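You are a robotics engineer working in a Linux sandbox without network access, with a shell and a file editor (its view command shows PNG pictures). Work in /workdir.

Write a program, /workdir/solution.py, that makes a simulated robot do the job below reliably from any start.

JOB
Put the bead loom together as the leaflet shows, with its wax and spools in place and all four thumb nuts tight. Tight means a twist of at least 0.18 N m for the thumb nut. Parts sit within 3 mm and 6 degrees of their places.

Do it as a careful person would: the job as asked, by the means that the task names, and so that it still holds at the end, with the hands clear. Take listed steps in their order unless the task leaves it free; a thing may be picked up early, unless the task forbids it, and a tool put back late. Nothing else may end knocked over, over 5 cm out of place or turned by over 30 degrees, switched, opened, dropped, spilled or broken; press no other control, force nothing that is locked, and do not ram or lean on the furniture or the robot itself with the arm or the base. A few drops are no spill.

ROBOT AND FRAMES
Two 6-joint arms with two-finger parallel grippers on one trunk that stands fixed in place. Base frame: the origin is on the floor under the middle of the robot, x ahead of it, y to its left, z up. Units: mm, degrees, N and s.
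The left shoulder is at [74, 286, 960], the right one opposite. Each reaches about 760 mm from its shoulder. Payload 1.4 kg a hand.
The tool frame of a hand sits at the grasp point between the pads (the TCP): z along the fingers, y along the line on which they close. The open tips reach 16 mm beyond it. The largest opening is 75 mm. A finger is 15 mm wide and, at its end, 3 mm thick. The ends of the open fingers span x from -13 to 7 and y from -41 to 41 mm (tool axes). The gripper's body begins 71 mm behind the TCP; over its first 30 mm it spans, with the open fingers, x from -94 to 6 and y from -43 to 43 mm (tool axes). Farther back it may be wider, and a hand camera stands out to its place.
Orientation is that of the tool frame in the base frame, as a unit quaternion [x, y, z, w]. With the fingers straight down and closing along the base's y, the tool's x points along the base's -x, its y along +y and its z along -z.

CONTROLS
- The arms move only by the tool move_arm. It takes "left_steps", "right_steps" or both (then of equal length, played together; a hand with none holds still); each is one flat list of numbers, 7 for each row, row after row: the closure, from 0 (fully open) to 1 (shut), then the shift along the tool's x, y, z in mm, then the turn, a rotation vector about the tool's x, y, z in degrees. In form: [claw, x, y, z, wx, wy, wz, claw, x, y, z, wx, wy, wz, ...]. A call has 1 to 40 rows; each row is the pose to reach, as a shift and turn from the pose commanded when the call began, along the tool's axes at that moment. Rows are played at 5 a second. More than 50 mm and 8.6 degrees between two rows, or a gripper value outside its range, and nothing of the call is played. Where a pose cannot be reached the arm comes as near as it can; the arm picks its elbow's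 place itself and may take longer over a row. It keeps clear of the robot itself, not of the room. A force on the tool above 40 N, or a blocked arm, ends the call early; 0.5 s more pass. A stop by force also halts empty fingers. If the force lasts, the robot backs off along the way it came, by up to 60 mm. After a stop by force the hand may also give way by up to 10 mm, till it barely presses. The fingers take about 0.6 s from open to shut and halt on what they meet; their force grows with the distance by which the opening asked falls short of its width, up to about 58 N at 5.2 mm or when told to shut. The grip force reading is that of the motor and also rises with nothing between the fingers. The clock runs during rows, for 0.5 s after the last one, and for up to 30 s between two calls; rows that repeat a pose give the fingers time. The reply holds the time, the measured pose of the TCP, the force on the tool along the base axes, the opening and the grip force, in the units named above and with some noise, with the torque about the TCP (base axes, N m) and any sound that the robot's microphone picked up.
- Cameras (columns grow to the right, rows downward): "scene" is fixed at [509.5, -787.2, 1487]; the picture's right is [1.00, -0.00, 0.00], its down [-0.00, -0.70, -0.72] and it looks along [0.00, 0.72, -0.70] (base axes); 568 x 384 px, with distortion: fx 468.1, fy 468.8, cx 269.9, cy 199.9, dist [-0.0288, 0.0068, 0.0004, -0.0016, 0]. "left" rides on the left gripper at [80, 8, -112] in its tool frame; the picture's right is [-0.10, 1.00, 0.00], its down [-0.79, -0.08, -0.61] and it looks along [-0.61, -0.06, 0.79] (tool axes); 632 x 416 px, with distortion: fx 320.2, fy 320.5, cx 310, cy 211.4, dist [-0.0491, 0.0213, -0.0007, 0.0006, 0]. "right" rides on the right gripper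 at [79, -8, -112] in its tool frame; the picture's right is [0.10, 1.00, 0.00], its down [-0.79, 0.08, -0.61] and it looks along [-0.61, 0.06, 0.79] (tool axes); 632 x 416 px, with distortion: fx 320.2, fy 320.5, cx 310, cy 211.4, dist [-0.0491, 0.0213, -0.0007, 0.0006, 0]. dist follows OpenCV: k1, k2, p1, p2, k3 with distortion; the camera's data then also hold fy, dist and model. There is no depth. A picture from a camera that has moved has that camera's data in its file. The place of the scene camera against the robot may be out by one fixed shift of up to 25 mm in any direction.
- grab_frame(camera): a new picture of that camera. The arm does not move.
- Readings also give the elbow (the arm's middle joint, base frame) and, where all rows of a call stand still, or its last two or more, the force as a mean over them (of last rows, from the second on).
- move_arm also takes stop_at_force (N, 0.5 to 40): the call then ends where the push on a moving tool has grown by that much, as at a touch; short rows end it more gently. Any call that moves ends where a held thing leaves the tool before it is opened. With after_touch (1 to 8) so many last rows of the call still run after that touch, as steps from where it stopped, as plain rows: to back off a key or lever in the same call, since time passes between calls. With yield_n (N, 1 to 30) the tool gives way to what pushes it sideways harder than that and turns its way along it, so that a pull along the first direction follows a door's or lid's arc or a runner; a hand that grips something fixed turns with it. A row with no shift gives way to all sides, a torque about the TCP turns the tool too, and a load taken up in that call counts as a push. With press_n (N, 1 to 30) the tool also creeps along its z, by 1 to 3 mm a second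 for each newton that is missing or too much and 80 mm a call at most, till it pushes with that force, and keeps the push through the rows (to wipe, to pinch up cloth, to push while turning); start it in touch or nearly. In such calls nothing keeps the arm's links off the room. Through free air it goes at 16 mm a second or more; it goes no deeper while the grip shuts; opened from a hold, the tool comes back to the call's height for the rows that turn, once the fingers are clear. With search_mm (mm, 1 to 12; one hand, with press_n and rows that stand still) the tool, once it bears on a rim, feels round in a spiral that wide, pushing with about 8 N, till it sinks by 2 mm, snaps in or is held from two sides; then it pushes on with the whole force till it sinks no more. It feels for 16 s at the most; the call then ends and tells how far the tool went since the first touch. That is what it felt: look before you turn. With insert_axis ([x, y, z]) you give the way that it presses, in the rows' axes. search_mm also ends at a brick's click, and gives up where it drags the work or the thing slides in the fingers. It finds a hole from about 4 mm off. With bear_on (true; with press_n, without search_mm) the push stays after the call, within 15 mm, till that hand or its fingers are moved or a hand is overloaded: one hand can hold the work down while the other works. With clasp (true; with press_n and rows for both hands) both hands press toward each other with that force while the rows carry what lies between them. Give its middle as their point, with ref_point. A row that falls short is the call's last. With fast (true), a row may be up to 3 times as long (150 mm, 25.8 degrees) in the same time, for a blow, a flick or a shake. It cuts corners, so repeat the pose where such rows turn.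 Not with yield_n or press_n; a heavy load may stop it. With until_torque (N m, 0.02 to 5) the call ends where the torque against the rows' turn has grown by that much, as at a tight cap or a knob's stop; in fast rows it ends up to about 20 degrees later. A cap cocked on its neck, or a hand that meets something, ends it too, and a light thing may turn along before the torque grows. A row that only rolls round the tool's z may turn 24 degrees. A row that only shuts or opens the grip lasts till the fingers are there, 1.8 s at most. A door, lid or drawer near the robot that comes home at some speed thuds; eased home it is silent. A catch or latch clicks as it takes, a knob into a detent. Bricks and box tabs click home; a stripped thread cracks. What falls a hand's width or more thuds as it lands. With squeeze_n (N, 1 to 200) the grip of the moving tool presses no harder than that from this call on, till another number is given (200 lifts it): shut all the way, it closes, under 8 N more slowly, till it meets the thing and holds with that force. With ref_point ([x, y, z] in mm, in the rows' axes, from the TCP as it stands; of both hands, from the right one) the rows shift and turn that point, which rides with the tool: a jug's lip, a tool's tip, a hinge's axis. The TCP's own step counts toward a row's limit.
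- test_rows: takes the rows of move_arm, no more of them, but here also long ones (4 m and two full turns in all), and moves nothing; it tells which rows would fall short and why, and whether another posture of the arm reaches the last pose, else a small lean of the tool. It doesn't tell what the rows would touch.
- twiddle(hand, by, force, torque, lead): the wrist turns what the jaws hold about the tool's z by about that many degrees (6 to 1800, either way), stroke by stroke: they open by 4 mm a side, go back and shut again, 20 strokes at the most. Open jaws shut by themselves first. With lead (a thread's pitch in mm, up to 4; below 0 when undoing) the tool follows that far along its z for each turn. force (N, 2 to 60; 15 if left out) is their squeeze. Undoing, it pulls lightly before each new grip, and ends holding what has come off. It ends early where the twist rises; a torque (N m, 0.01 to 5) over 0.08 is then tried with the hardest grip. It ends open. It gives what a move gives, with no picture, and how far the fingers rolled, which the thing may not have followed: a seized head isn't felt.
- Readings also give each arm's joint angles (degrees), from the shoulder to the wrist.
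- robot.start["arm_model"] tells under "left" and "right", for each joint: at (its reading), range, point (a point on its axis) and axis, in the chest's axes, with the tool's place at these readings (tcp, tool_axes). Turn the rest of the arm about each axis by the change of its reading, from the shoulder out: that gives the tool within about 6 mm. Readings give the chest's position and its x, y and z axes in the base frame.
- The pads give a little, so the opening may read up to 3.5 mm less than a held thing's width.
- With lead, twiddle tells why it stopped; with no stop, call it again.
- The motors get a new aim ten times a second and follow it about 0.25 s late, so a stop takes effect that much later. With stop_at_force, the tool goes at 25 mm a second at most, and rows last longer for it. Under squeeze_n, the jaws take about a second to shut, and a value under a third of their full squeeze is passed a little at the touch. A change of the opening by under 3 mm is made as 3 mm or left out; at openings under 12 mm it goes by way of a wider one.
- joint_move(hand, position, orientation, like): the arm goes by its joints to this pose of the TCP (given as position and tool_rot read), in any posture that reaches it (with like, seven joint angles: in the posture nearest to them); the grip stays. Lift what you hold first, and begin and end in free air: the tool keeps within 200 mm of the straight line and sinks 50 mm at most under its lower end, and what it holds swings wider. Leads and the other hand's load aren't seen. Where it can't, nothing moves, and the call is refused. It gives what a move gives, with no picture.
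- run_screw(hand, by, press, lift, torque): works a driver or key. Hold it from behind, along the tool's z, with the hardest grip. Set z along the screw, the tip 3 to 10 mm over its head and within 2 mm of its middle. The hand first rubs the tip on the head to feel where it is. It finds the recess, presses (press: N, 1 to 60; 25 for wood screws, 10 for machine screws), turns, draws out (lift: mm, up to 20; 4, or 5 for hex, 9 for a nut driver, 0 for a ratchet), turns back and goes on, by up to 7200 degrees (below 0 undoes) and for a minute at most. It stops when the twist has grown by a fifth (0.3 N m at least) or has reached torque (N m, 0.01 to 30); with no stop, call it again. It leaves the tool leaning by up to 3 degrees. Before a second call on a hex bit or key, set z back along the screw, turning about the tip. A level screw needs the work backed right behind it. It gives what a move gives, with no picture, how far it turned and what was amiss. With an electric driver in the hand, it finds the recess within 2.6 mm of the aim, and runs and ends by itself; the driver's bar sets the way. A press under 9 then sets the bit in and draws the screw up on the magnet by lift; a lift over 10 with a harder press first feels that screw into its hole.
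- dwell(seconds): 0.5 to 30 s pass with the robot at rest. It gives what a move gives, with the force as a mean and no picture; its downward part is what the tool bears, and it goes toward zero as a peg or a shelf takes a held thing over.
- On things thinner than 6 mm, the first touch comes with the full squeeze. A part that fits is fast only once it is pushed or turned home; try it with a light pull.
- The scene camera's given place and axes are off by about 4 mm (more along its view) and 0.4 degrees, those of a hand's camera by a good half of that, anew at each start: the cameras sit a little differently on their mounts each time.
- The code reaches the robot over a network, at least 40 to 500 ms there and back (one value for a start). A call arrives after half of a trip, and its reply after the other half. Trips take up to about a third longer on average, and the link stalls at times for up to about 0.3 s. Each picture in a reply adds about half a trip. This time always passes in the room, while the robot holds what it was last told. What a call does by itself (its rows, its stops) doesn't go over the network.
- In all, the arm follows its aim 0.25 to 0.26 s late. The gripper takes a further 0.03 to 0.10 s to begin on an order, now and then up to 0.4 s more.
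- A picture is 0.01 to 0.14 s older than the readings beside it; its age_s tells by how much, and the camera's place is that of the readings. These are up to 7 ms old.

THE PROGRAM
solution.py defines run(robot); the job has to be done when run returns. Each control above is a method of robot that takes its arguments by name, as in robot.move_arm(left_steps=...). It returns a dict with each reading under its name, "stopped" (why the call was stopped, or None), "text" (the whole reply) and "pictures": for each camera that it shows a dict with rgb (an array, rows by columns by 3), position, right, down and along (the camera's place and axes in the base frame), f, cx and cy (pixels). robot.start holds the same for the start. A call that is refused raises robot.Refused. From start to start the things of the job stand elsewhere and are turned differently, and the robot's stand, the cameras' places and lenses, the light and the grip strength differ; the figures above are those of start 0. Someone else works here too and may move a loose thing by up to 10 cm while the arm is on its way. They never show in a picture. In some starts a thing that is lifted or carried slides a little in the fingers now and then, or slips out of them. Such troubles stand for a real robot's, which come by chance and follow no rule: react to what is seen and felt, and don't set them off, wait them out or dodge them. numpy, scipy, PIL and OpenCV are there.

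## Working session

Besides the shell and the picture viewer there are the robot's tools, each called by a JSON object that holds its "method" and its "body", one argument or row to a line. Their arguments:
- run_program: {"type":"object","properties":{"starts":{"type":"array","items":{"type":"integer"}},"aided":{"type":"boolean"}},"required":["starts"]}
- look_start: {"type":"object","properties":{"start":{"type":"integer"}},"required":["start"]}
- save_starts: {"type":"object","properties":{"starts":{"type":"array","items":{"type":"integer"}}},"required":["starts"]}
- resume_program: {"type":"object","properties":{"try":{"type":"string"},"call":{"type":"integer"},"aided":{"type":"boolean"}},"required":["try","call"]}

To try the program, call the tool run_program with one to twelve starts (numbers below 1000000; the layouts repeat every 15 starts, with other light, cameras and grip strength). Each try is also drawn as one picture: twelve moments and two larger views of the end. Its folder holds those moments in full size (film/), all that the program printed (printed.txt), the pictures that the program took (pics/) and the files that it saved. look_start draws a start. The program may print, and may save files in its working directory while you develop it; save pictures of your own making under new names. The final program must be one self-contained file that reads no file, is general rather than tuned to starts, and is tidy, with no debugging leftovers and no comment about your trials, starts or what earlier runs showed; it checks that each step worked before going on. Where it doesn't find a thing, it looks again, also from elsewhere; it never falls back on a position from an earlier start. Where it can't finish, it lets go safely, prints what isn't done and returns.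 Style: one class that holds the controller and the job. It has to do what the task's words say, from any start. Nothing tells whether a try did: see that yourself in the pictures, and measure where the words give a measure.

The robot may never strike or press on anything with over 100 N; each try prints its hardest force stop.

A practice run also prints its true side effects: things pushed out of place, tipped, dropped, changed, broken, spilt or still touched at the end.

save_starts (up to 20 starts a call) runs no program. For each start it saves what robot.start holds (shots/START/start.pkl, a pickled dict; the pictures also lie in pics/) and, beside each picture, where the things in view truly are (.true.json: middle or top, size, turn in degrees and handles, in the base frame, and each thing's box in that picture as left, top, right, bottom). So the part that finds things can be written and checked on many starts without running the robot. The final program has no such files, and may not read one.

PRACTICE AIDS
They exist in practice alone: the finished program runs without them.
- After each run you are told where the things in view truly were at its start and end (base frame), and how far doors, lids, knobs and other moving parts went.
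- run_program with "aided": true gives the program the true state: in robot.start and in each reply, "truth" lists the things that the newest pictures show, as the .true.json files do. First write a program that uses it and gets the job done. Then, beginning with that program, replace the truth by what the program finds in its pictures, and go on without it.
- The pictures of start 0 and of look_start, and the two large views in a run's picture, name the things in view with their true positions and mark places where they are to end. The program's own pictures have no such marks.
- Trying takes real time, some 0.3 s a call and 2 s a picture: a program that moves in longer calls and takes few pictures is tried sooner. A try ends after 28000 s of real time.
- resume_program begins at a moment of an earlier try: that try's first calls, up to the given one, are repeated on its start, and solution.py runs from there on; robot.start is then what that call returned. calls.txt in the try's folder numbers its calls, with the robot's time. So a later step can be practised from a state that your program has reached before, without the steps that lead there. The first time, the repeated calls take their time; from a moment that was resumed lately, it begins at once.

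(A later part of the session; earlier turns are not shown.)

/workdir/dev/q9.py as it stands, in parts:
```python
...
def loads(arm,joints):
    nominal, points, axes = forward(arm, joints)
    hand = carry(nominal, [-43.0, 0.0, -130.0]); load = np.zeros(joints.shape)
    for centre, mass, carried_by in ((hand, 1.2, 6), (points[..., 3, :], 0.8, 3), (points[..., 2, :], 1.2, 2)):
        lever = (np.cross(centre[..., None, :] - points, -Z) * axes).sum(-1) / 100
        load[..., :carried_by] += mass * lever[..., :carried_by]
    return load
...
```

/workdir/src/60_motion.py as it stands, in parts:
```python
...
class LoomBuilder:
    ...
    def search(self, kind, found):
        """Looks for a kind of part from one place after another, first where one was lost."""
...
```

```bash
cd /workdir; cat src/*.py | cmp - solution.py && echo same; cp solution.py /tmp/solution_070.py; cat dev/trace.py | cut -c1-220; cat dev/wrap.py | head -30; grep -n -i -B4 "tight" runs/066_start175/trace.txt | cut -c1-200 | tail -40
```

```text
same


import functools, os
SHOW=dict(take=0,bring=0,release=0,lower=1,tighten=0,recover=0,set_aside=0,search=None,survey=0,glance=None)
def _sup(b): return ' '.join(f'{p.kind[:3]}{p.fit.support*100:.0f}{"" if p.seen else "!"}' for p in b.world.parts if p.fit and p.known)
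def _truth(b,part):
    P=where(b.world,part)[:3,3]; T=b.robot.things(part.kind)
    return min(T,key=lambda t:np.linalg.norm(np.array(t[0][:2])-P[:2])) if T else None
def _n(b): return len(b.robot.log)-1+getattr(b,'n0',0)
def _rel(b,m):
    if m.place is None or not hasattr(m,"parent"): return ""
    T=inverse(where(b.world,m.parent)@m.place)@where(b.world,m.part); k=m.part.kind
    return f'{T[:3,3].round(1)} a{b.departure(m)[2]:.1f}'
_last={}
def TRACE(*a):
    if a[0]=='load': _last['load']=a[1:]
    elif a[0]=='align' and a[2]>max(a[1]+.08,.42): print('        align %.2f -> %.2f'%a[1:3],a[3].round(1),a[4])
_find=find_dropped
def find_dropped(world,view,kind):
    t=time.time(); f=_find(world,view,kind)
    print('      find',kind,'%.0fs'%(time.time()-t),f and (f.model.fall,'SEAT'*bool(f.parent),f.middle.round().tolist(),'tilt %.0f'%tilt(camera_pose(world,view.camera)@f.fit.pose),'d %.0f s %.2f q %.2f'%(np.linalg.norm(f
    return f
class Traced(LoomBuilder):
    skip_turning=False; stop_after=None
    def say(s,*a): print(f'[{_n(s)} {s.robot.clock:.0f}s]',*a,flush=True)
    def checkpoint(s,name):
        pickle.dump({k:v for k,v in vars(s).items() if k not in('robot','reply')}|{'n0':_n(s)},open(f'ck_{_n(s)}.pkl','wb')); s.say('CHECKPOINT',name)
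    patience=None
    def persist(s,action,patience): return super().persist(action,patience if s.patience is None else s.patience)
    def search(s,kind,found):
        if found(): return
        s.say('SEARCH',kind,s.robot.things(kind))
        try: super().search(kind,found)
        finally: s.say('  searched',[(p.model.fall,where(s.world,p)[:3,3].round().tolist(),round(float(heading(where(s.world,p)))),p.fit and round(p.fit.support,2)) for p in s.world.parts if p.kind==kind and p.known],s.r
    def set_aside(s,hand):
        s.say('SET ASIDE',hand); super().set_aside(hand)
    def pass_on(s,giver):
        s.passing=s.held(giver); m=plan_pass(s.world,giver,s.passing); s.say('PASS ON cost %.1f'%m.cost,m.place[:3,3].round(),(m.place@m.take)[:3,2].round(1),'grip',m.grip[:3,3].round(),'lean %.0f'%tilt(m.grip))
        try: super().pass_on(giver)
        finally: s.say('  passed',_truth(s,s.passing)); s.passing=None
    def survey(s):
        if hasattr(s,'n0'): return
        super().survey(); s.say('SURVEY',[(p.kind,*where(s.world,p)[:2,3].round().astype(int).tolist()) for p in s.world.parts if p.known],'unknown',[p.kind for p in s.world.parts if not p.known])
    def advance(s,kind):
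        if s.stop_after and STEPS.index(kind)>STEPS.index(s.stop_after): return False
        if free_seats(s.world,kind) or kind=='nut': s.checkpoint(kind)
        return super().advance(kind)
    def look(s,camera,kinds=(),picture=None):
        if picture is not None and hasattr(s,'n0'): return
        v=super().look(camera,kinds,picture)
        if not hasattr(s.robot,'beliefs'): s.robot.beliefs={}
        s.robot.beliefs[len(s.robot.log)-1]=(camera,camera_pose(s.world,camera),[((p.kind,p.model.fall) if p.model.fall else p.kind,where(s.world,p),p.seen,p.fit.support if p.fit else None) for p in s.world.parts if p.kn
        p=getattr(s,'passing',None)
        if p: s.say('    pass look',camera,p.seen,p.fit and (round(p.fit.support,2),p.fit.count),untwist(where(s.world,p)@getattr(p.model,'lie',np.eye(4))).round(1),_truth(s,p))
        return v
    def take(s,m):
        y=m.take[:3,1]
        s.say(f'TAKE {m.part.kind}{m.part.model.fall or ""} {m.hand} cost {m.cost:.1f} lean {tilt(m.grip):.0f} grip {m.grip[:3,3].round()} askew {"" if m.part.model.round else np.degrees(np.arcsin(y[[0,2]])).round()} at 
        super().take(m); s.say('  taken, width',s.world.opening[m.hand],_truth(s,m.part))
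    def drag(s,m):
        s.say(f'DRAG {m.hand} cost {m.cost:.1f} lean {tilt(m.take):.0f} at {where(s.world,m.part)[:3,3].round()} -> {m.place[:2,3].round()} joints',joints_for(s.world.arms[m.hand],where(s.world,m.part)@m.take)[0].round()
        super().drag(m); s.say('  dragged to',where(s.world,m.part)[:3,3].round(),heading(where(s.world,m.part)).round(),_truth(s,m.part))
    def reach(s,hand,goal,*a):
        n=_n(s); super().reach(hand,goal,*a)
        s.say('  reached in',_n(s)-n,_sup(s),'err',(where(s.world,hand)[:3,3]-goal[:3,3]).round(1),'elbow %.0f'%joints_for(s.world.arms[hand],s.world.read[hand])[0][2])
    def watch_load(s,m):
        super().watch_load(m); p=m.part
        s.say('    load',f'{p.fit.support:.2f}/{p.fit.count}' if p.fit else None,'' if p.seen else 'UNSEEN','in hand',untwist(m.grip@p.base@twist(s.world.mean[p.slot])).round(1) if hasattr(m,'grip') else '','rel',_rel(s,
    def settle(s,hand,goal):
        n=_n(s); super().settle(hand,goal)
        if _n(s)-n>1: s.say('      settled in',_n(s)-n,'F',s.reply[hand+'_contact_force'])
    def slide(s,hand,goal,step=12.0,shake=0.0):
        super().slide(hand,goal,step,shake)
        m=getattr(s,'lowering',None)
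        if m: s.say('      down shake',shake,_rel(s,m),'F',s.reply[hand+'_contact_force'],_truth(s,m.part))
    def lower(s,m,e):
        s.lowering=m
        try: r=super().lower(m,e)
        finally: s.lowering=None
        if not r: s.say('  LOWER FAILED')
        return r
    def release(s,m):
        try: super().release(m)
        finally: s.say('  released',_sup(s),_truth(s,m.part),'bed',s.robot.things('bed'))
    def check_seat(s,m):
        p=m.part; s.say('  seat',p.kind,p.seen,p.fit and '%.2f/%d'%(p.fit.support,p.fit.count),_rel(s,m)); n=_n(s)
        try: super().check_seat(m)
        finally:
            if _n(s)>n: s.say('  NOTE looked again',p.kind,_n(s)-n,p.fit and '%.2f'%p.fit.support)
    def tighten(s,nut):
        s.say('TIGHTEN',_truth(s,nut)); s.turning=nut; y0=_truth(s,nut)
        try:
            super().tighten(nut)
            if s.skipped:
                w=s.world; nut.base=nut.base@shift(5*Z); w.bed.model=SHAPES['bed']
                for p in w.fitted: w.bed.model=joined(w.bed.model,p.model,p.base)
        finally:
            s.turning=0; s.look('scene'); y1=_truth(s,nut)
            s.say('  tightened',nut.turned,y1,'PAST SEAT',wrap(y0[1]-y1[1]) if y0 else None,'bed',s.robot.things('bed'))
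    def stroke(s,hand,nut,tools,squeeze,last):
        nut.strokes=getattr(nut,'strokes',0)+1
        s.skipped=s.skip_turning and (len(tools)>52 or hasattr(s,"drops"))
        if s.skipped and nut.strokes>1: nut.turned=2300; return True
        return super().stroke(hand,nut,tools,squeeze,last)
    def play(s,hand,aims,openings=None,**o):
        r=super().play(hand,aims,openings,**o)
        if getattr(s,'turning',0) and s.openings[hand]==0 and 'squeeze_n' not in o: s.say(f'    stroke {hand} rows {len(aims)} {"run" if o else "LAST"} free {r} T',s.reply[hand+'_wrist_torque'],'F',s.reply[hand+'_contact
        return r
def start_traced(robot,checkpoint=None,**flags):
    if checkpoint:
        b=Traced.__new__(Traced); vars(b).update(pickle.load(open(checkpoint,'rb'))); b.robot=robot; b.reply=robot.start; print('RESUMED',b.n0)
        w=b.world; robot.start=dict(robot.start,pictures=dict.fromkeys(['scene',*HANDS],1))
        if not hasattr(w,'first_read'): w.first_read=dict(w.read); w.bare=np.pad(w.bare,((0,20),(20,20)))
        if not hasattr(w,'mishaps'): w.mishaps=[]
        if not hasattr(w,'fitted'):
            w.fitted=[]
            for p in w.parts: p.turned=0.0
        if not hasattr(b,'errand'): b.errand=(None,None)
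        for p in w.parts+w.fitted:
            f=getattr(p.model,'fall',0); p.model=[m for m in FALLEN[p.kind] if m.fall==f][0] if f else SHAPES[p.kind]
            vars(p).setdefault('torque',0.0)
            if not hasattr(p,'dropped'): p.dropped=bool(p.misses and not p.known)
        w.parts+=w.fitted; w.fitted=[]
        for p in list(w.parts):
            if p.parent is w.bed: fit_in(w,p,p.base)
    else: b=Traced(robot)
    vars(b).update(flags); return b


import pickle, time, traceback
np.set_printoptions(linewidth=200, suppress=True, precision=2)
KIND={'loom bed':'bed','thread wax':'wax','warp spool':'spool','loom side':'side','warp roller':'roller','comb bar':'comb','thumb nut':'nut','roller rest':'rest','leaflet':'leaflet'}
class Spy:
    def __init__(s, robot):
        s.robot=robot; s.start=robot.start; s.Refused=robot.Refused; s.log=[('start',{},robot.start)]; s.truth=robot.start.get('truth'); s.clock=0
    def __getattr__(s, name):
        f=getattr(s.robot,name)
        def call(**k):
            r=f(**k); s.log.append((name,k,r)); s.truth=r.get('truth') or s.truth; s.clock=r.get('clock',s.clock)
            n=note(r)
            if name!='grab_frame' and (n or r.get('stopped')): print(f'      [{len(s.log)-1}] {name}',r.get('stopped'),n)
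            return r
        return call
    def things(s,kind): return [(t['centre'],t['yaw'],t['tilt']) for t in s.truth or [] if KIND.get(t['name'])==kind]
def note(r):
    return [l for l in r['text'].split('\n') if l.strip() and not l.startswith(('left_','right_','chest','clock')) and 'joints allow' not in l]
def run(robot):
    spy=Spy(robot); spy.beliefs={}; T0=time.time()
    import sys,re; out=sys.stdout; sys.stdout=open('trace.txt','w')
    try: main(spy)
    except Exception: traceback.print_exc(file=sys.stdout)
    finally:
        sys.stdout.close(); sys.stdout=out
        for l in open('trace.txt'):
            if re.search('Setback|Giving|FAILED|move_arm|While|Not done|assembled|Error|line |NOTE',l) and 'torque grew' not in l and 'stopped on its way' not in l: print(l.strip()[:150])
        for name,k,r in spy.log[1:]:
            for p in (r.get('pictures') or {}).values(): p['rgb']=cv2.imencode('.png',np.asarray(p['rgb']))[1]
222:[406 736s]   tightened 2340.0 ([442.0, -44.0, 824.0], 14.0, 0) PAST SEAT 31.0 bed [([423.0, 48.0, 784.0], -46.0, 0)]
--
236-[429 781s]     load 0.66/104  in hand [ 1.3 -0.2  0.9 -0.4  3.9 -0. ] rel [-0.7 -1.  -1.2] a2.6 bed 0.48 ([332.0, 72.0, 830.0], 68.0, 0)
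237-[432 785s]   seat nut True 0.66/134 [-0.9 -1.2 -1.2] a2.4
238-[432 785s]   released bed52 res64 nut66 nut71 ([332.0, 72.0, 830.0], 68.0, 0) bed [([423.0, 48.0, 784.0], -47.0, 0)]
239-[432 785s] CHECKPOINT nut
240:[432 785s] TIGHTEN ([332.0, 72.0, 830.0], 68.0, 0)
--
260-      [504] move_arm stopped in row 5 (left hand): the torque grew by the amount asked; the commanded pose is now the measured one ['stopped in row 5 (left hand): the torque grew by the amount ask
261-[504 915s]     stroke left rows 15 run free False T [-0.27, -0.1, -0.08] F [0.7, -0.8, 0.9] w 26.0 z 817.7 2124.0 ([332.0, 72.0, 824.0], 54.0, 0) [([423.0, 48.0, 784.0], -47.0, 0)]
262-[507 919s]   reached in 1 bed61 res76 nut62 err [-0.6 -1.2  1. ] elbow 116
263-[509 923s]     stroke left rows 7 LAST free True T [0.06, 0.02, 0.32] F [-4.7, 3.3, 0.6] w 25.2 z 817.6 2176.0 ([332.0, 72.0, 824.0], 39.0, 0) [([424.0, 48.0, 784.0], -47.0, 0)]
264:Thumb nut tight: 6.2 turns, 0.32 N m at the wrist.
265:[512 926s]   tightened 2228.0 ([332.0, 72.0, 824.0], 39.0, 0) PAST SEAT 29.0 bed [([424.0, 48.0, 784.0], -47.0, 0)]
--
276-[529 958s]       down shake 0.0 [-1.2 -0.1 -1.1] a0.2 F [0.3, 0.3, 1.2] ([405.0, 141.0, 832.0], 18.0, 1)
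277-[532 961s]   seat nut True 0.50/132 [-1.  -0.9 -2.1] a1.0
278-[532 961s]   released bed58 res69 nut50 nut65 ([405.0, 141.0, 830.0], 18.0, 0) bed [([424.0, 48.0, 784.0], -47.0, 0)]
279-[532 961s] CHECKPOINT nut
280:[532 961s] TIGHTEN ([405.0, 141.0, 830.0], 18.0, 0)
--
305-      [615] move_arm stopped in row 2 (left hand): the torque grew by the amount asked; the commanded pose is now the measured one ['stopped in row 2 (left hand): the torque grew by the amount ask
306-[615 1109s]     stroke left rows 15 run free False T [0.11, -0.22, 0.06] F [-3.6, 1.0, 0.9] w 25.5 z 815.8 2232.0 ([406.0, 141.0, 824.0], -12.0, 0) [([424.0, 48.0, 784.0], -47.0, 0)]
307-[618 1113s]   reached in 1 bed54 res78 nut67 err [1.  0.8 1.2] elbow 111
308-[620 1116s]     stroke left rows 7 LAST free True T [0.22, 0.19, 0.27] F [1.5, -0.5, 0.0] w 25.7 z 815.7 2232.0 ([406.0, 141.0, 824.0], -13.0, 0) [([424.0, 49.0, 784.0], -47.0, 0)]
309:Thumb nut tight: 6.3 turns, 0.27 N m at the wrist.
310:[623 1119s]   tightened 2284.0 ([406.0, 141.0, 824.0], -13.0, 0) PAST SEAT 31.0 bed [([424.0, 49.0, 784.0], -47.0, 0)]
--
324-[644 1157s]       down shake 0.0 [0.4 1.3 0.3] a0.6 F [1.8, 1.3, 1.2] ([515.0, 24.0, 831.0], 40.0, 2)
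325-[647 1160s]   seat nut True 0.72/143 [-0.2  0.7  0.3] a1.2
326-[647 1160s]   released bed70 nut72 ([515.0, 24.0, 830.0], 39.0, 0) bed [([424.0, 48.0, 784.0], -47.0, 0)]
327-[647 1160s] CHECKPOINT nut
328:[647 1160s] TIGHTEN ([515.0, 24.0, 830.0], 39.0, 0)
--
362-      [748] move_arm stopped in row 8 (left hand): the torque grew by the amount asked; the commanded pose is now the measured one ['stopped in row 8 (left hand): the torque grew by the amount ask
363-[748 1342s]     stroke left rows 8 run free False T [-0.01, 0.0, -0.05] F [0.6, -0.5, -0.1] w 26.0 z 816.9 2048.0 ([515.0, 27.0, 824.0], 25.0, 0) [([424.0, 50.0, 784.0], -46.0, 0)]
364-[752 1348s]   reached in 2 bed63 nut67 err [ 0.3  0.  -0.3] elbow 64
365-[754 1352s]     stroke left rows 7 LAST free True T [0.06, 0.17, 0.41] F [2.3, -2.4, -0.4] w 26.0 z 816.6 2176.0 ([515.0, 27.0, 824.0], 10.0, 0) [([424.0, 50.0, 784.0], -46.0, 0)]
366:Thumb nut tight: 6.2 turns, 0.41 N m at the wrist.
367:[757 1355s]   tightened 2228.0 ([515.0, 27.0, 824.0], 10.0, 0) PAST SEAT 29.0 bed [([424.0, 50.0, 784.0], -46.0, 0)]
```

```bash
cd /workdir; python3 - <<'E'
for s in (190,205):
    L=[l.split() for l in open(f'runs/070_start{s}/calls.txt') if l[0].isdigit()]
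    t=[float(l[1]) for l in L]; g=[i for i,l in enumerate(L) if l[3]=='grab_frame']
    print(s,L[0],' '.join('%s:%d/%.0f'%(L[a][0],b-a,t[b]-t[a]) for a,b in zip(g,g[1:]) if a>230))
E
```

```text
190 ['1', '8.4', 's', 'move_arm'] 233:5/7 238:2/5 240:2/4 242:9/11 251:3/12 254:2/4 256:5/8 261:2/8 263:2/4 265:8/10 273:3/10 276:2/4 278:5/7 283:2/4 285:2/4 287:7/8 294:2/2 296:2/3 298:8/13 306:8/14 314:8/13 322:8/13 330:8/13 338:9/14 347:8/13 355:8/13 363:8/13 371:6/11 377:6/9 383:5/6 388:6/8 394:6/7 400:5/7 405:7/8 412:9/21 421:4/9 425:5/8 430:2/5 432:2/4 434:7/8 441:3/8 444:2/3 446:7/11 453:8/13 461:8/13 469:7/12 476:8/13 484:7/12 491:8/14 499:8/14 507:8/12 515:6/8 521:6/8 527:5/6 532:7/14 539:2/4 541:5/7 546:2/5 548:2/4 550:6/7 556:3/8 559:2/3 561:8/13 569:7/12 576:7/11 583:8/13 591:7/12 598:7/12 605:7/12 612:7/13 619:7/13 626:5/7 631:8/15 639:4/8 643:5/7 648:2/4 650:2/4 652:2/3 654:7/8 661:3/10 664:2/3 666:6/10 672:6/10 678:6/9 684:6/10 690:6/10 696:6/10 702:6/10 708:6/10 714:6/10 720:6/10 726:6/10 732:6/10 738:6/10 744:6/11 750:6/10 756:6/10 762:6/10 768:6/7
205 ['1', '7.4', 's', 'move_arm'] 233:2/3 235:5/6 240:2/4 242:2/4 244:5/6 249:2/5 251:2/4 253:8/9 261:3/8 264:2/4 266:6/8 272:2/4 274:3/6 277:12/12 289:3/10 292:7/26 299:4/8 303:7/17 310:3/9 313:3/6 316:5/7 321:2/6 323:2/4 325:3/5 328:10/11 338:2/6 340:2/4 342:5/7 347:2/4 349:2/3 351:7/7 358:2/2 360:2/3 362:8/12 370:7/12 377:7/11 384:8/12 392:7/11 399:8/13 407:8/13 415:8/13 423:7/12 430:6/11 436:10/22 446:3/6 449:5/7 454:2/4 456:2/4 458:7/8 465:3/7 468:2/3 470:7/12 477:8/13 485:8/12 493:7/12 500:7/12 507:7/11 514:8/12 522:8/13 530:8/12 538:6/6 544:5/6 549:5/5 554:5/7 559:5/4 564:5/6 569:5/5 574:7/13 581:2/4 583:6/8 589:2/5 591:2/3 593:7/7 600:3/8 603:2/3 605:7/12 612:7/12 619:7/12 626:8/13 634:7/12 641:7/12 648:8/13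 656:8/12 664:8/14 672:6/7 678:5/6 683:5/5 688:5/6 693:6/6 699:5/7 704:6/6 710:8/14 718:3/6 721:8/13 729:2/5 731:2/6 733:2/3 735:5/6 740:2/4 742:2/3 744:6/7 750:3/9 753:3/5 756:5/7 761:6/10 767:6/9 773:6/9 779:6/9 785:5/8 790:6/9 796:6/9 802:6/9 808:6/9 814:6/9 820:7/10 827:6/9 833:8/12 841:8/12 849:7/10 856:6/10 862:6/6
```

```bash
cd /workdir; python3 - <<'E'
import glob,re,numpy as np
R=[]
for f in sorted(glob.glob('runs/06[167]_*/trace.txt')+glob.glob('runs/059_*/trace.txt')):
    for m in re.finditer(r'Thumb nut tight: ([\d.]+) turns, ([\d.]+) N m at the wrist.\n.*?PAST SEAT (\S+)',open(f).read()):
        if m[3]!='None': R.append((float(m[2]),float(m[3])))
R=np.array(R); print(len(R),'corr %.2f'%np.corrcoef(R.T)[0,1])
for lo,hi in ((0,.26),(.26,.3),(.3,.4),(.4,.5),(.5,1)):
    s=R[(R[:,0]>=lo)&(R[:,0]<hi),1]
    if len(s): print(lo,hi,len(s),'past seat min %.0f mean %.1f max %.0f'%(s.min(),s.mean(),s.max()))
E
cat > solution.py <<'E'
def run(robot):
    for camera in ("left", "right", "scene"):
        print(camera, [(t["centre"], t["yaw"]) for t in robot.grab_frame(camera=camera)["truth"] if t["name"] == "thumb nut" and t["centre"][2] > 800])
E
```

```text
174 corr 0.12
0 0.26 4 past seat min 25 mean 29.0 max 34
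0.26 0.3 28 past seat min 21 mean 28.3 max 40
0.3 0.4 58 past seat min 1 mean 28.2 max 49
0.4 0.5 47 past seat min 24 mean 30.3 max 48
0.5 1 37 past seat min 1 mean 29.7 max 43
```

{"method": "resume_program", "body": {
  "try": "070_start190",
  "call": 294,
  "aided": true
}}

```text
start 190: the program ran to its end; ended at 572 s after 3 calls; force stops 0; side effects: none; picture: runs/071_start190/film.png
truly, at the start (base frame, mm): loom bed middle [423.0, 48.0, 784.0], turned -46.0 degrees; thread wax middle [468.0, -243.0, 750.0], turned 130.0 degrees; warp spool middle [483.0, -170.0, 760.0], turned 139.0 degrees; loom side middle [373.0, 300.0, 763.0], turned -60.0 degrees; warp roller middle [206.0, 214.0, 763.0], turned -52.0 degrees; comb bar middle [638.0, -69.0, 749.0], turned 27.0 degrees; warp spool middle [530.0, -261.0, 760.0], turned -78.0 degrees; loom side middle [620.0, 71.0, 763.0], turned 139.0 degrees; warp roller middle [243.0, 167.0, 763.0], turned -52.0 degrees; comb bar middle [599.0, -356.0, 749.0], turned -77.0 degrees; thumb nut middle [388.0, -68.0, 748.0], turned 41.0 degrees; thumb nut middle [264.0, -7.0, 748.0], turned 65.0 degrees; thumb nut middle [316.0, -100.0, 748.0], turned 18.0 degrees; thumb nut middle [582.0, -155.0, 748.0], turned 14.0 degrees; roller rest middle [224.0, 191.0, 753.0], turned -52.0 degrees
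truly, at the end (base frame, mm): loom bed middle [423.0, 48.0, 784.0], turned -46.0 degrees; thread wax middle [423.0, 48.0, 768.0], turned 167.0 degrees; warp spool middle [457.0, 13.0, 778.0], turned 178.0 degrees; loom side middle [460.0, 83.0, 781.0], turned -46.0 degrees; warp roller middle [342.0, 133.0, 789.0], turned 134.0 degrees; comb bar middle [368.0, 105.0, 813.0], turned 134.0 degrees; warp spool middle [389.0, 84.0, 778.0], turned -41.0 degrees; loom side middle [388.0, 14.0, 781.0], turned 134.0 degrees; warp roller middle [505.0, -38.0, 789.0], turned -46.0 degrees; comb bar middle [479.0, -10.0, 813.0], turned -46.0 degrees; thumb nut middle [388.0, -68.0, 748.0], turned 41.0 degrees; thumb nut middle [264.0, -7.0, 748.0], turned 65.0 degrees; thumb nut middle [442.0, -44.0, 830.0], turned 43.0 degrees; thumb nut middle [582.0, -155.0, 748.0], turned 14.0 degrees; sealed bead pot middle [389.0, 629.0, 779.0], turned -45.0 degrees; sealed bead pot middle [318.0, 686.0, 779.0], turned -45.0 degrees
left [([442.0, -44.0, 830.0], 43.0)]
right [([442.0, -44.0, 830.0], 43.0)]
scene [([442.0, -44.0, 830.0], 43.0)]
```

{"method": "resume_program", "body": {
  "try": "070_start205",
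  "call": 465,
  "aided": true
}}

```text
start 205: the program ran to its end; ended at 884 s after 3 calls; force stops 0; side effects: none; picture: runs/072_start205/film.png
truly, at the start (base frame, mm): loom bed middle [423.0, 48.0, 784.0], turned -46.0 degrees; thread wax middle [468.0, -243.0, 750.0], turned 130.0 degrees; warp spool middle [482.0, -170.0, 760.0], turned 139.0 degrees; loom side middle [373.0, 300.0, 763.0], turned -60.0 degrees; warp roller middle [206.0, 214.0, 763.0], turned -53.0 degrees; comb bar middle [638.0, -69.0, 749.0], turned 27.0 degrees; warp spool middle [530.0, -261.0, 760.0], turned -78.0 degrees; loom side middle [620.0, 71.0, 763.0], turned 139.0 degrees; warp roller middle [243.0, 167.0, 763.0], turned -53.0 degrees; comb bar middle [599.0, -357.0, 749.0], turned -77.0 degrees; thumb nut middle [388.0, -68.0, 748.0], turned 41.0 degrees; thumb nut middle [264.0, -7.0, 748.0], turned 65.0 degrees; thumb nut middle [316.0, -100.0, 748.0], turned 18.0 degrees; thumb nut middle [582.0, -155.0, 748.0], turned 14.0 degrees; roller rest middle [224.0, 191.0, 753.0], turned -53.0 degrees
truly, at the end (base frame, mm): loom bed middle [421.0, 46.0, 784.0], turned -48.0 degrees; thread wax middle [421.0, 46.0, 768.0], turned -169.0 degrees; warp spool middle [454.0, 10.0, 778.0], turned 177.0 degrees; loom side middle [384.0, 12.0, 781.0], turned -48.0 degrees; warp roller middle [342.0, 133.0, 789.0], turned -48.0 degrees; comb bar middle [367.0, 104.0, 813.0], turned 132.0 degrees; warp spool middle [389.0, 82.0, 778.0], turned -44.0 degrees; loom side middle [458.0, 80.0, 781.0], turned 132.0 degrees; warp roller middle [499.0, -42.0, 789.0], turned -47.0 degrees; comb bar middle [475.0, -13.0, 813.0], turned -47.0 degrees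; thumb nut middle [330.0, 72.0, 830.0], turned 65.0 degrees; thumb nut middle [264.0, -7.0, 748.0], turned 65.0 degrees; thumb nut middle [438.0, -47.0, 824.0], turned 21.0 degrees; thumb nut middle [582.0, -155.0, 748.0], turned 14.0 degrees; roller rest middle [225.0, 190.0, 753.0], turned -53.0 degrees
left [([330.0, 72.0, 830.0], 65.0), ([438.0, -47.0, 824.0], 21.0)]
right [([330.0, 72.0, 830.0], 65.0), ([438.0, -47.0, 824.0], 21.0)]
scene [([330.0, 72.0, 830.0], 65.0), ([438.0, -47.0, 824.0], 21.0)]
```

{"method": "resume_program", "body": {
  "try": "070_start205",
  "call": 579,
  "aided": true
}}

```text
start 205: the program ran to its end; ended at 1049 s after 3 calls; force stops 0; side effects: none; picture: runs/073_start205/film.png
truly, at the start (base frame, mm): loom bed middle [423.0, 48.0, 784.0], turned -46.0 degrees; thread wax middle [468.0, -243.0, 750.0], turned 130.0 degrees; warp spool middle [482.0, -170.0, 760.0], turned 139.0 degrees; loom side middle [373.0, 300.0, 763.0], turned -60.0 degrees; warp roller middle [206.0, 214.0, 763.0], turned -53.0 degrees; comb bar middle [638.0, -69.0, 749.0], turned 27.0 degrees; warp spool middle [530.0, -261.0, 760.0], turned -78.0 degrees; loom side middle [620.0, 71.0, 763.0], turned 139.0 degrees; warp roller middle [243.0, 167.0, 763.0], turned -53.0 degrees; comb bar middle [599.0, -357.0, 749.0], turned -77.0 degrees; thumb nut middle [388.0, -68.0, 748.0], turned 41.0 degrees; thumb nut middle [264.0, -7.0, 748.0], turned 65.0 degrees; thumb nut middle [316.0, -100.0, 748.0], turned 18.0 degrees; thumb nut middle [582.0, -155.0, 748.0], turned 14.0 degrees; roller rest middle [224.0, 191.0, 753.0], turned -53.0 degrees
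truly, at the end (base frame, mm): loom bed middle [421.0, 46.0, 784.0], turned -48.0 degrees; thread wax middle [422.0, 47.0, 768.0], turned -169.0 degrees; warp spool middle [454.0, 10.0, 778.0], turned 177.0 degrees; loom side middle [385.0, 12.0, 781.0], turned -48.0 degrees; warp roller middle [342.0, 134.0, 789.0], turned -48.0 degrees; comb bar middle [368.0, 104.0, 813.0], turned 132.0 degrees; warp spool middle [389.0, 83.0, 778.0], turned -44.0 degrees; loom side middle [458.0, 80.0, 781.0], turned 132.0 degrees; warp roller middle [499.0, -42.0, 789.0], turned -47.0 degrees; comb bar middle [475.0, -13.0, 813.0], turned -47.0 degrees; thumb nut middle [331.0, 72.0, 824.0], turned 37.0 degrees; thumb nut middle [264.0, -7.0, 748.0], turned 65.0 degrees; thumb nut middle [438.0, -47.0, 824.0], turned 21.0 degrees; thumb nut middle [582.0, -155.0, 748.0], turned 14.0 degrees; roller rest middle [225.0, 190.0, 753.0], turned -53.0 degrees
left [([331.0, 72.0, 824.0], 37.0), ([438.0, -47.0, 824.0], 21.0)]
right [([331.0, 72.0, 824.0], 37.0), ([438.0, -47.0, 824.0], 21.0)]
scene [([331.0, 72.0, 824.0], 37.0), ([438.0, -47.0, 824.0], 21.0)]
```

```bash
cd /workdir; cat src/*.py > solution.py; cmp solution.py runs/070_start200/solution.py && echo restored
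```

```text
restored
```

```bash
cd /workdir; python3 - <<'E'
import glob,re
for f in sorted(glob.glob('runs/06[167]_*/trace.txt')+glob.glob('runs/059_*/trace.txt')):
    L=open(f).read().split('\n')
    for i,l in enumerate(L):
        m=re.search(r'PAST SEAT (\S+)',l)
        if m and m[1]!='None' and float(m[1])<23 and 'Thumb nut tight' in L[i-1]:
            js=[k for k in range(i) if 'TIGHTEN' in L[k]]
            print('==',f)
            for k in js[-2:]: print('  ',L[k][:90])
            for k in [k for k in range(js[-1],i) if ' stroke ' in L[k]][-3:]: print('  ',re.sub(r' F \[.*?\]','',L[k])[:150])
            print('  ',L[i-1],L[i][:90])
E
```

```text
== runs/059_start134/trace.txt
   [275 533s] TIGHTEN ([419.0, -17.0, 830.0], -57.0, 0)
   [350 668s]     stroke left rows 15 run free True T [0.02, 0.15, 0.09] w 25.8 z 817.4 1824.0 ([418.0, -17.0, 825.0], 57.0, 0) [([455.0, 69.0, 784.0], -
   [357 680s]     stroke left rows 15 run free False T [-0.08, 0.13, -0.11] w 25.1 z 816.8 2052.0 ([418.0, -17.0, 824.0], -71.0, 0) [([455.0, 69.0, 784.0
   [363 690s]     stroke left rows 7 LAST free True T [0.08, -0.06, 0.56] w 25.5 z 816.6 2184.0 ([417.0, -17.0, 824.0], -79.0, 0) [([454.0, 69.0, 784.0],
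   Thumb nut tight: 6.2 turns, 0.56 N m at the wrist. [366 693s]   tightened 2236.0 ([417.0, -17.0, 824.0], -79.0, 0) PAST SEAT 22.0 bed [([454.
== runs/059_start134/trace.txt
   [275 533s] TIGHTEN ([419.0, -17.0, 830.0], -57.0, 0)
   [386 730s] TIGHTEN ([491.0, 156.0, 830.0], 111.0, 0)
   [461 862s]     stroke left rows 15 run free True T [-0.16, -0.01, 0.12] w 25.8 z 817.2 1824.0 ([491.0, 156.0, 825.0], -133.0, 0) [([454.0, 70.0, 784.0
   [468 874s]     stroke left rows 15 run free False T [-0.1, 0.08, -0.09] w 25.5 z 816.6 2052.0 ([491.0, 156.0, 824.0], 100.0, 0) [([454.0, 70.0, 784.0]
   [474 884s]     stroke left rows 7 LAST free True T [0.16, 0.14, 0.28] w 25.1 z 816.3 2188.0 ([491.0, 156.0, 824.0], 90.0, 0) [([454.0, 70.0, 784.0], -
   Thumb nut tight: 6.2 turns, 0.28 N m at the wrist. [477 887s]   tightened 2244.0 ([491.0, 156.0, 824.0], 90.0, 0) PAST SEAT 21.0 bed [([454.0
== runs/059_start145/trace.txt
   [305 567s] TIGHTEN ([442.0, -44.0, 830.0], 45.0, 0)
   [380 691s]     stroke right rows 15 run free True T [-0.08, 0.08, 0.13] w 25.8 z 817.6 1824.0 ([442.0, -44.0, 825.0], 163.0, 0) [([423.0, 48.0, 784.0]
   [387 703s]     stroke right rows 15 run free False T [-0.01, -0.04, -0.08] w 25.3 z 816.9 2052.0 ([441.0, -45.0, 824.0], 32.0, 0) [([423.0, 48.0, 784.
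   [394 714s]     stroke right rows 7 LAST free True T [-0.11, 0.17, 0.32] w 25.3 z 816.6 2184.0 ([441.0, -45.0, 824.0], 23.0, 0) [([423.0, 48.0, 784.0],
   Thumb nut tight: 6.2 turns, 0.32 N m at the wrist. [397 717s]   tightened 2236.0 ([441.0, -45.0, 824.0], 23.0, 0) PAST SEAT 22.0 bed [([423.0
== runs/061_start141/trace.txt
   [537 879s] TIGHTEN ([515.0, 227.0, 824.0], -23.0, 0)
   [554 902s] TIGHTEN ([515.0, 227.0, 824.0], -24.0, 0)
   [563 914s]     stroke left rows 13 run free False T [0.04, 0.12, -0.07] w 25.2 z 816.4 2424.0 ([516.0, 227.0, 824.0], -24.0, 0) [([465.0, 147.0, 784.0
   [568 920s]     stroke left rows 7 LAST free True T [0.25, 0.24, 0.27] w 25.6 z 816.5 2424.0 ([516.0, 227.0, 824.0], -25.0, 0) [([465.0, 147.0, 784.0],
   Thumb nut tight: 6.9 turns, 0.64 N m at the wrist. [571 923s]   tightened 2476.0 ([516.0, 227.0, 824.0], -25.0, 0) PAST SEAT 1.0 bed [([465.0
== runs/061_start141/trace.txt
   [702 1135s] TIGHTEN ([415.0, 227.0, 830.0], 47.0, 0)
   [791 1279s] TIGHTEN ([415.0, 228.0, 824.0], 5.0, 0)
   [799 1289s]     stroke left rows 15 run free False T [0.16, -0.24, -0.07] w 25.6 z 815.6 2232.0 ([414.0, 228.0, 824.0], 5.0, 0) [([464.0, 148.0, 784.0
   [804 1295s]     stroke left rows 7 LAST free True T [0.09, 0.14, 0.3] w 25.6 z 815.5 2232.0 ([414.0, 228.0, 824.0], 4.0, 0) [([464.0, 148.0, 784.0], 9
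   Thumb nut tight: 6.3 turns, 0.31 N m at the wrist. [807 1298s]   tightened 2284.0 ([414.0, 228.0, 824.0], 4.0, 0) PAST SEAT 1.0 bed [([464.0,
== runs/061_start163/trace.txt
   [269 461s] TIGHTEN ([310.0, -290.0, 830.0], 172.0, 0)
   [333 572s]     stroke right rows 16 run free True T [0.0, 0.07, 0.28] w 25.4 z 816.6 1952.0 ([310.0, -290.0, 824.0], 164.0, 0) [([360.0, -210.0, 784.0
   [339 581s]     stroke right rows 16 run free False T [0.01, -0.18, -0.17] w 25.4 z 816.0 2196.0 ([310.0, -290.0, 824.0], 158.0, 0) [([360.0, -210.0, 7
   [344 587s]     stroke right rows 7 LAST free True T [0.23, 0.13, 0.39] w 25.4 z 816.0 2204.0 ([310.0, -290.0, 824.0], 150.0, 0) [([360.0, -210.0, 784.
   Thumb nut tight: 6.3 turns, 0.39 N m at the wrist. [347 590s]   tightened 2256.0 ([310.0, -290.0, 824.0], 150.0, 0) PAST SEAT 22.0 bed [([360
== runs/066_start172/trace.txt
   [290 524s] TIGHTEN ([419.0, -55.0, 830.0], -159.0, 0)
   [357 644s]     stroke right rows 15 run free True T [-0.04, -0.24, 0.09] w 25.7 z 817.5 1856.0 ([419.0, -55.0, 825.0], -85.0, 0) [([454.0, 33.0, 784.0
   [363 654s]     stroke right rows 15 run free False T [-0.01, -0.19, -0.06] w 25.2 z 816.7 2088.0 ([419.0, -55.0, 824.0], -176.0, 0) [([454.0, 33.0, 78
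   [368 662s]     stroke right rows 7 LAST free True T [-0.08, 0.21, 0.36] w 25.4 z 816.5 2192.0 ([419.0, -55.0, 824.0], 179.0, 0) [([454.0, 33.0, 784.0]
   Thumb nut tight: 6.2 turns, 0.36 N m at the wrist. [371 665s]   tightened 2244.0 ([419.0, -55.0, 824.0], 179.0, 0) PAST SEAT 22.0 bed [([454.
== runs/067_start176/trace.txt
   [266 467s] TIGHTEN ([460.0, -90.0, 830.0], -133.0, 0)
   [332 576s]     stroke right rows 15 run free True T [-0.05, -0.25, 0.09] w 25.8 z 817.9 1856.0 ([461.0, -90.0, 825.0], -55.0, 0) [([411.0, -10.0, 784.
   [339 586s]     stroke right rows 15 run free False T [-0.08, -0.22, -0.12] w 25.4 z 817.2 2088.0 ([461.0, -90.0, 824.0], -151.0, 0) [([411.0, -10.0, 7
   [344 593s]     stroke right rows 7 LAST free True T [-0.05, 0.27, 0.53] w 25.4 z 817.0 2188.0 ([461.0, -90.0, 824.0], -155.0, 0) [([411.0, -10.0, 784.
   Thumb nut tight: 6.2 turns, 0.53 N m at the wrist. [347 596s]   tightened 2240.0 ([461.0, -90.0, 824.0], -155.0, 0) PAST SEAT 22.0 bed [([411
== runs/067_start176/trace.txt
   [266 467s] TIGHTEN ([460.0, -90.0, 830.0], -133.0, 0)
   [368 634s] TIGHTEN ([361.0, -90.0, 830.0], -66.0, 0)
   [437 752s]     stroke right rows 15 run free True T [-0.12, 0.32, 0.13] w 25.6 z 817.2 1888.0 ([361.0, -90.0, 825.0], -32.0, 0) [([411.0, -10.0, 784.0
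   [444 763s]     stroke right rows 15 run free False T [0.09, -0.02, -0.01] w 25.6 z 816.5 2124.0 ([361.0, -90.0, 824.0], -81.0, 0) [([411.0, -10.0, 784
   [449 770s]     stroke right rows 7 LAST free True T [-0.14, 0.12, 0.53] w 25.4 z 816.4 2168.0 ([361.0, -90.0, 824.0], -88.0, 0) [([411.0, -9.0, 784.0]
   Thumb nut tight: 6.2 turns, 0.53 N m at the wrist. [452 773s]   tightened 2220.0 ([361.0, -90.0, 824.0], -88.0, 0) PAST SEAT 22.0 bed [([411.
```

```bash
cd /workdir; python3 - <<'E'
import cv2
for s in (202,203,204,205,206,207): print(s,cv2.imread(f'runs/070_start{s}/film.png').shape)
E
```

```text
202 (1000, 1280, 3)
203 (1000, 1280, 3)
204 (1000, 1280, 3)
205 (1000, 1280, 3)
206 (1000, 1280, 3)
207 (1000, 1280, 3)
```

View /workdir/runs/070_start202/film.png

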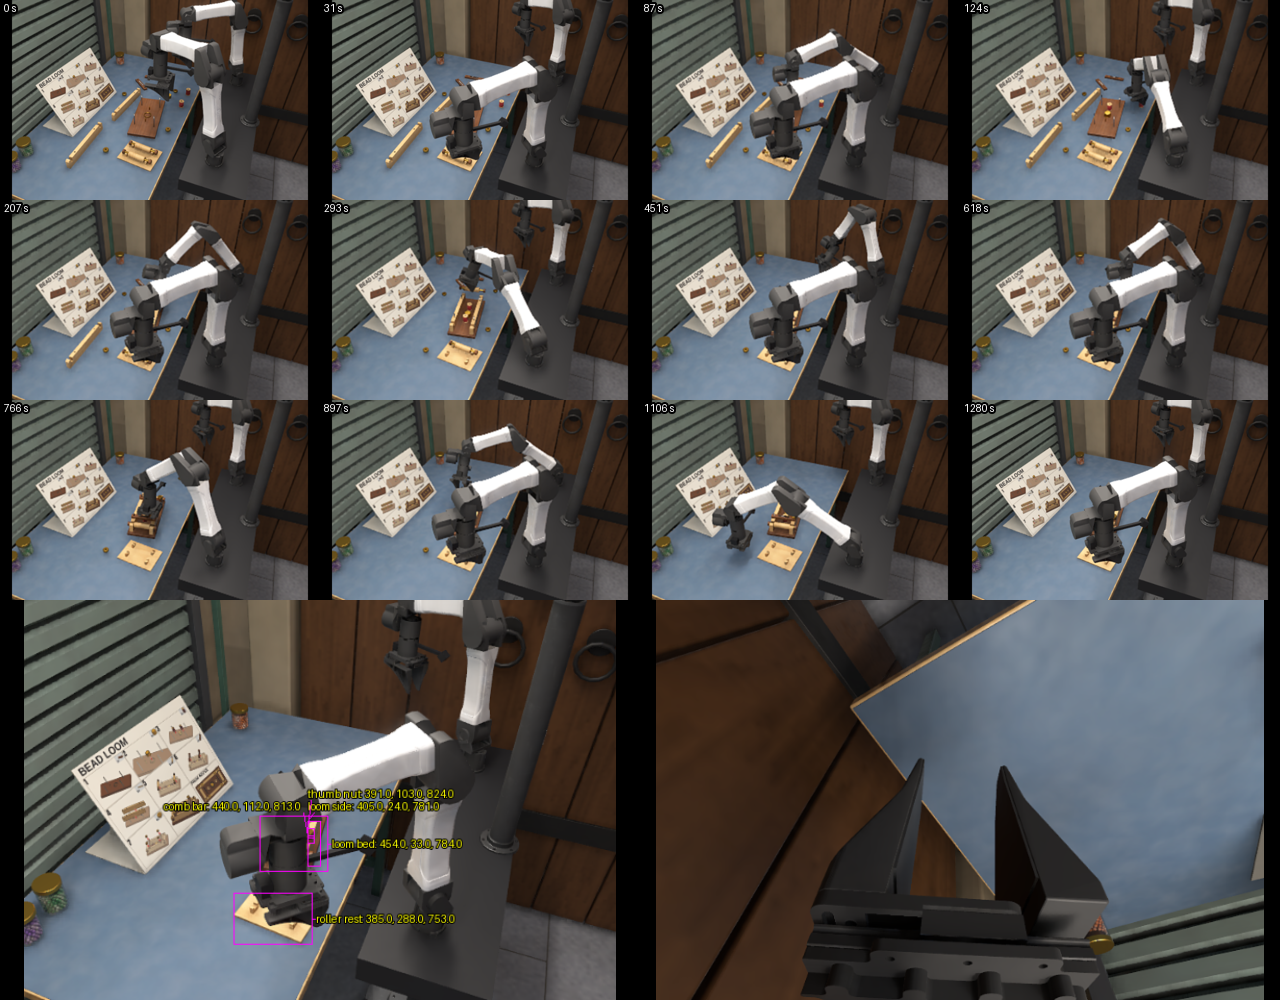

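```bash
cd /workdir; cat > /tmp/t6.py <<'E'
import glob,re,pickle,sys,numpy as np
out=[]
for r in sorted(glob.glob('runs/06[167]_*')+glob.glob('runs/059_*')):
    try:
        t=open(r+'/trace.txt').read(); log=pickle.loads(b''.join(open(f,'rb').read() for f in sorted(glob.glob(r+'/log.pkl*'))))[0]
    except Exception as e: continue
    rows=[]
    for blk in t.split('TIGHTEN')[1:]:
        m=re.search(r'PAST SEAT (\S+)',blk)
        if not m or m[1]=='None' or '830.0' not in blk.split('\n')[0] or 'Thumb nut tight' not in blk[:m.start()]: continue
        S=re.findall(r'\[(\d+) \d+s\]     stroke (\w+) rows \d+ (\w+) free (\w+)',blk[:m.start()])
        last=[log[int(n)][2] for n,h,k,f in S if k=='LAST' and f=='True']; free=[log[int(n)][2] for n,h,k,f in S if k=='run' and f=='True'][:6]
        if not last: continue
        h=S[0][1]
        rows.append((float(m[1]),last[-1][h+'_grasp_force'],np.mean([l[h+'_wrist_torque'][2] for l in last]),np.median([l[h+'_wrist_torque'][2] for l in free]),len(last)))
    if rows: out.append((r[5:],np.array(rows)))
    del log
pickle.dump(out,open('/tmp/nuts.pkl','wb'))
for r,a in sorted(out,key=lambda x:x[1][:,0].mean()): print(r,'past',a[:,0].astype(int),'grip %.0f'%a[:,1].mean(),'net %.2f'%(a[:,2]-a[:,3]).mean(),'lasts',a[:,4].astype(int))
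E
time python3 /tmp/t6.py
```

```text
059_start134 past [22 21 25 23] grip 41 net 0.33 lasts [1 1 1 1]
061_start163 past [22 26 25 24] grip 41 net 0.18 lasts [1 4 1 1]
059_start138 past [26 25 23 26] grip 39 net 0.19 lasts [2 4 1 1]
066_start167 past [28 24 25 24] grip 42 net 0.24 lasts [1 1 1 1]
059_start145 past [22 24 32 26] grip 44 net 0.21 lasts [1 1 5 2]
066_start165 past [26 25 25 28] grip 44 net 0.32 lasts [1 1 1 1]
066_start168 past [24 26 27 27] grip 41 net 0.26 lasts [1 3 1 1]
066_start172 past [22 24 23 37] grip 40 net 0.27 lasts [1 1 1 1]
061_start140 past [27 26 26 28] grip 45 net 0.28 lasts [1 1 1 3]
061_start143 past [27 27 25 28] grip 42 net 0.21 lasts [1 1 1 1]
066_start173 past [26 27 27 27] grip 41 net 0.31 lasts [1 2 1 1]
067_start176 past [22 22 36 27] grip 40 net 0.29 lasts [1 1 3 2]
059_start132 past [26 28 26 29] grip 44 net 0.29 lasts [1 1 1 1]
067_start187 past [25 30 25 30] grip 41 net 0.22 lasts [1 1 1 3]
059_start137 past [26 32 28 25] grip 43 net 0.20 lasts [3 3 2 1]
067_start180 past [28 32 24 27] grip 44 net 0.28 lasts [1 1 1 1]
067_start182 past [25 34 27 25] grip 42 net 0.24 lasts [1 3 1 1]
059_start153 past [26 38 25 24] grip 41 net 0.25 lasts [1 2 3 1]
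067_start178 past [27 27 28 31] grip 43 net 0.25 lasts [1 1 1 2]
067_start186 past [27 28 27 31] grip 50 net 0.26 lasts [1 1 1 1]
061_start152 past [28 28 30 30] grip 41 net 0.35 lasts [1 1 1 1]
061_start142 past [44 24 23 26] grip 42 net 0.34 lasts [1 1 1 1]
066_start166 past [23 26 34 34] grip 43 net 0.26 lasts [1 2 1 1]
066_start170 past [29 28 30 30] grip 45 net 0.28 lasts [1 1 1 1]
066_start164 past [28 31 30 29] grip 43 net 0.41 lasts [1 1 1 1]
061_start150 past [28 36 25] grip 43 net 0.39 lasts [1 1 1]
066_start175 past [31 29 31 29] grip 44 net 0.21 lasts [3 1 2 1]
061_start136 past [29 33 29 30] grip 45 net 0.30 lasts [2 1 1 1]
061_start148 past [34 28 25 34] grip 42 net 0.26 lasts [4 1 1 1]
067_start179 past [30 31 32 29] grip 43 net 0.24 lasts [2 2 1 1]
067_start183 past [26 39 31 26] grip 47 net 0.14 lasts [4 5 4 2]
061_start146 past [35 32 31 25] grip 46 net 0.16 lasts [5 1 3 1]
067_start181 past [42 26 27 28] grip 45 net 0.31 lasts [1 1 1 1]
059_start135 past [33 31 30] grip 44 net 0.35 lasts [1 1 1]
061_start141 past [31 35] grip 50 net 0.34 lasts [1 1]
061_start139 past [33 33 34 34] grip 51 net 0.38 lasts [1 1 1 1]
066_start171 past [33 34 34 34] grip 50 net 0.26 lasts [1 1 1 1]
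067_start177 past [40 32 32 31] grip 45 net 0.42 lasts [2 1 1 1]
059_start133 past [30 38 29 39] grip 42 net 0.22 lasts [2 3 1 1]
067_start185 past [38 29 27 43] grip 45 net 0.30 lasts [1 1 1 2]
061_start144 past [33 32 33 40] grip 51 net 0.34 lasts [1 1 1 1]
066_start174 past [34 35 34 36] grip 51 net 0.47 lasts [1 1 1 1]
066_start169 past [34 35 36 35] grip 51 net 0.36 lasts [1 1 1 1]
067_start184 past [48 33 32 49] grip 51 net 0.29 lasts [1 1 1 1]
real	0m13.818s
user	0m2.856s
sys	0m3.605s
```

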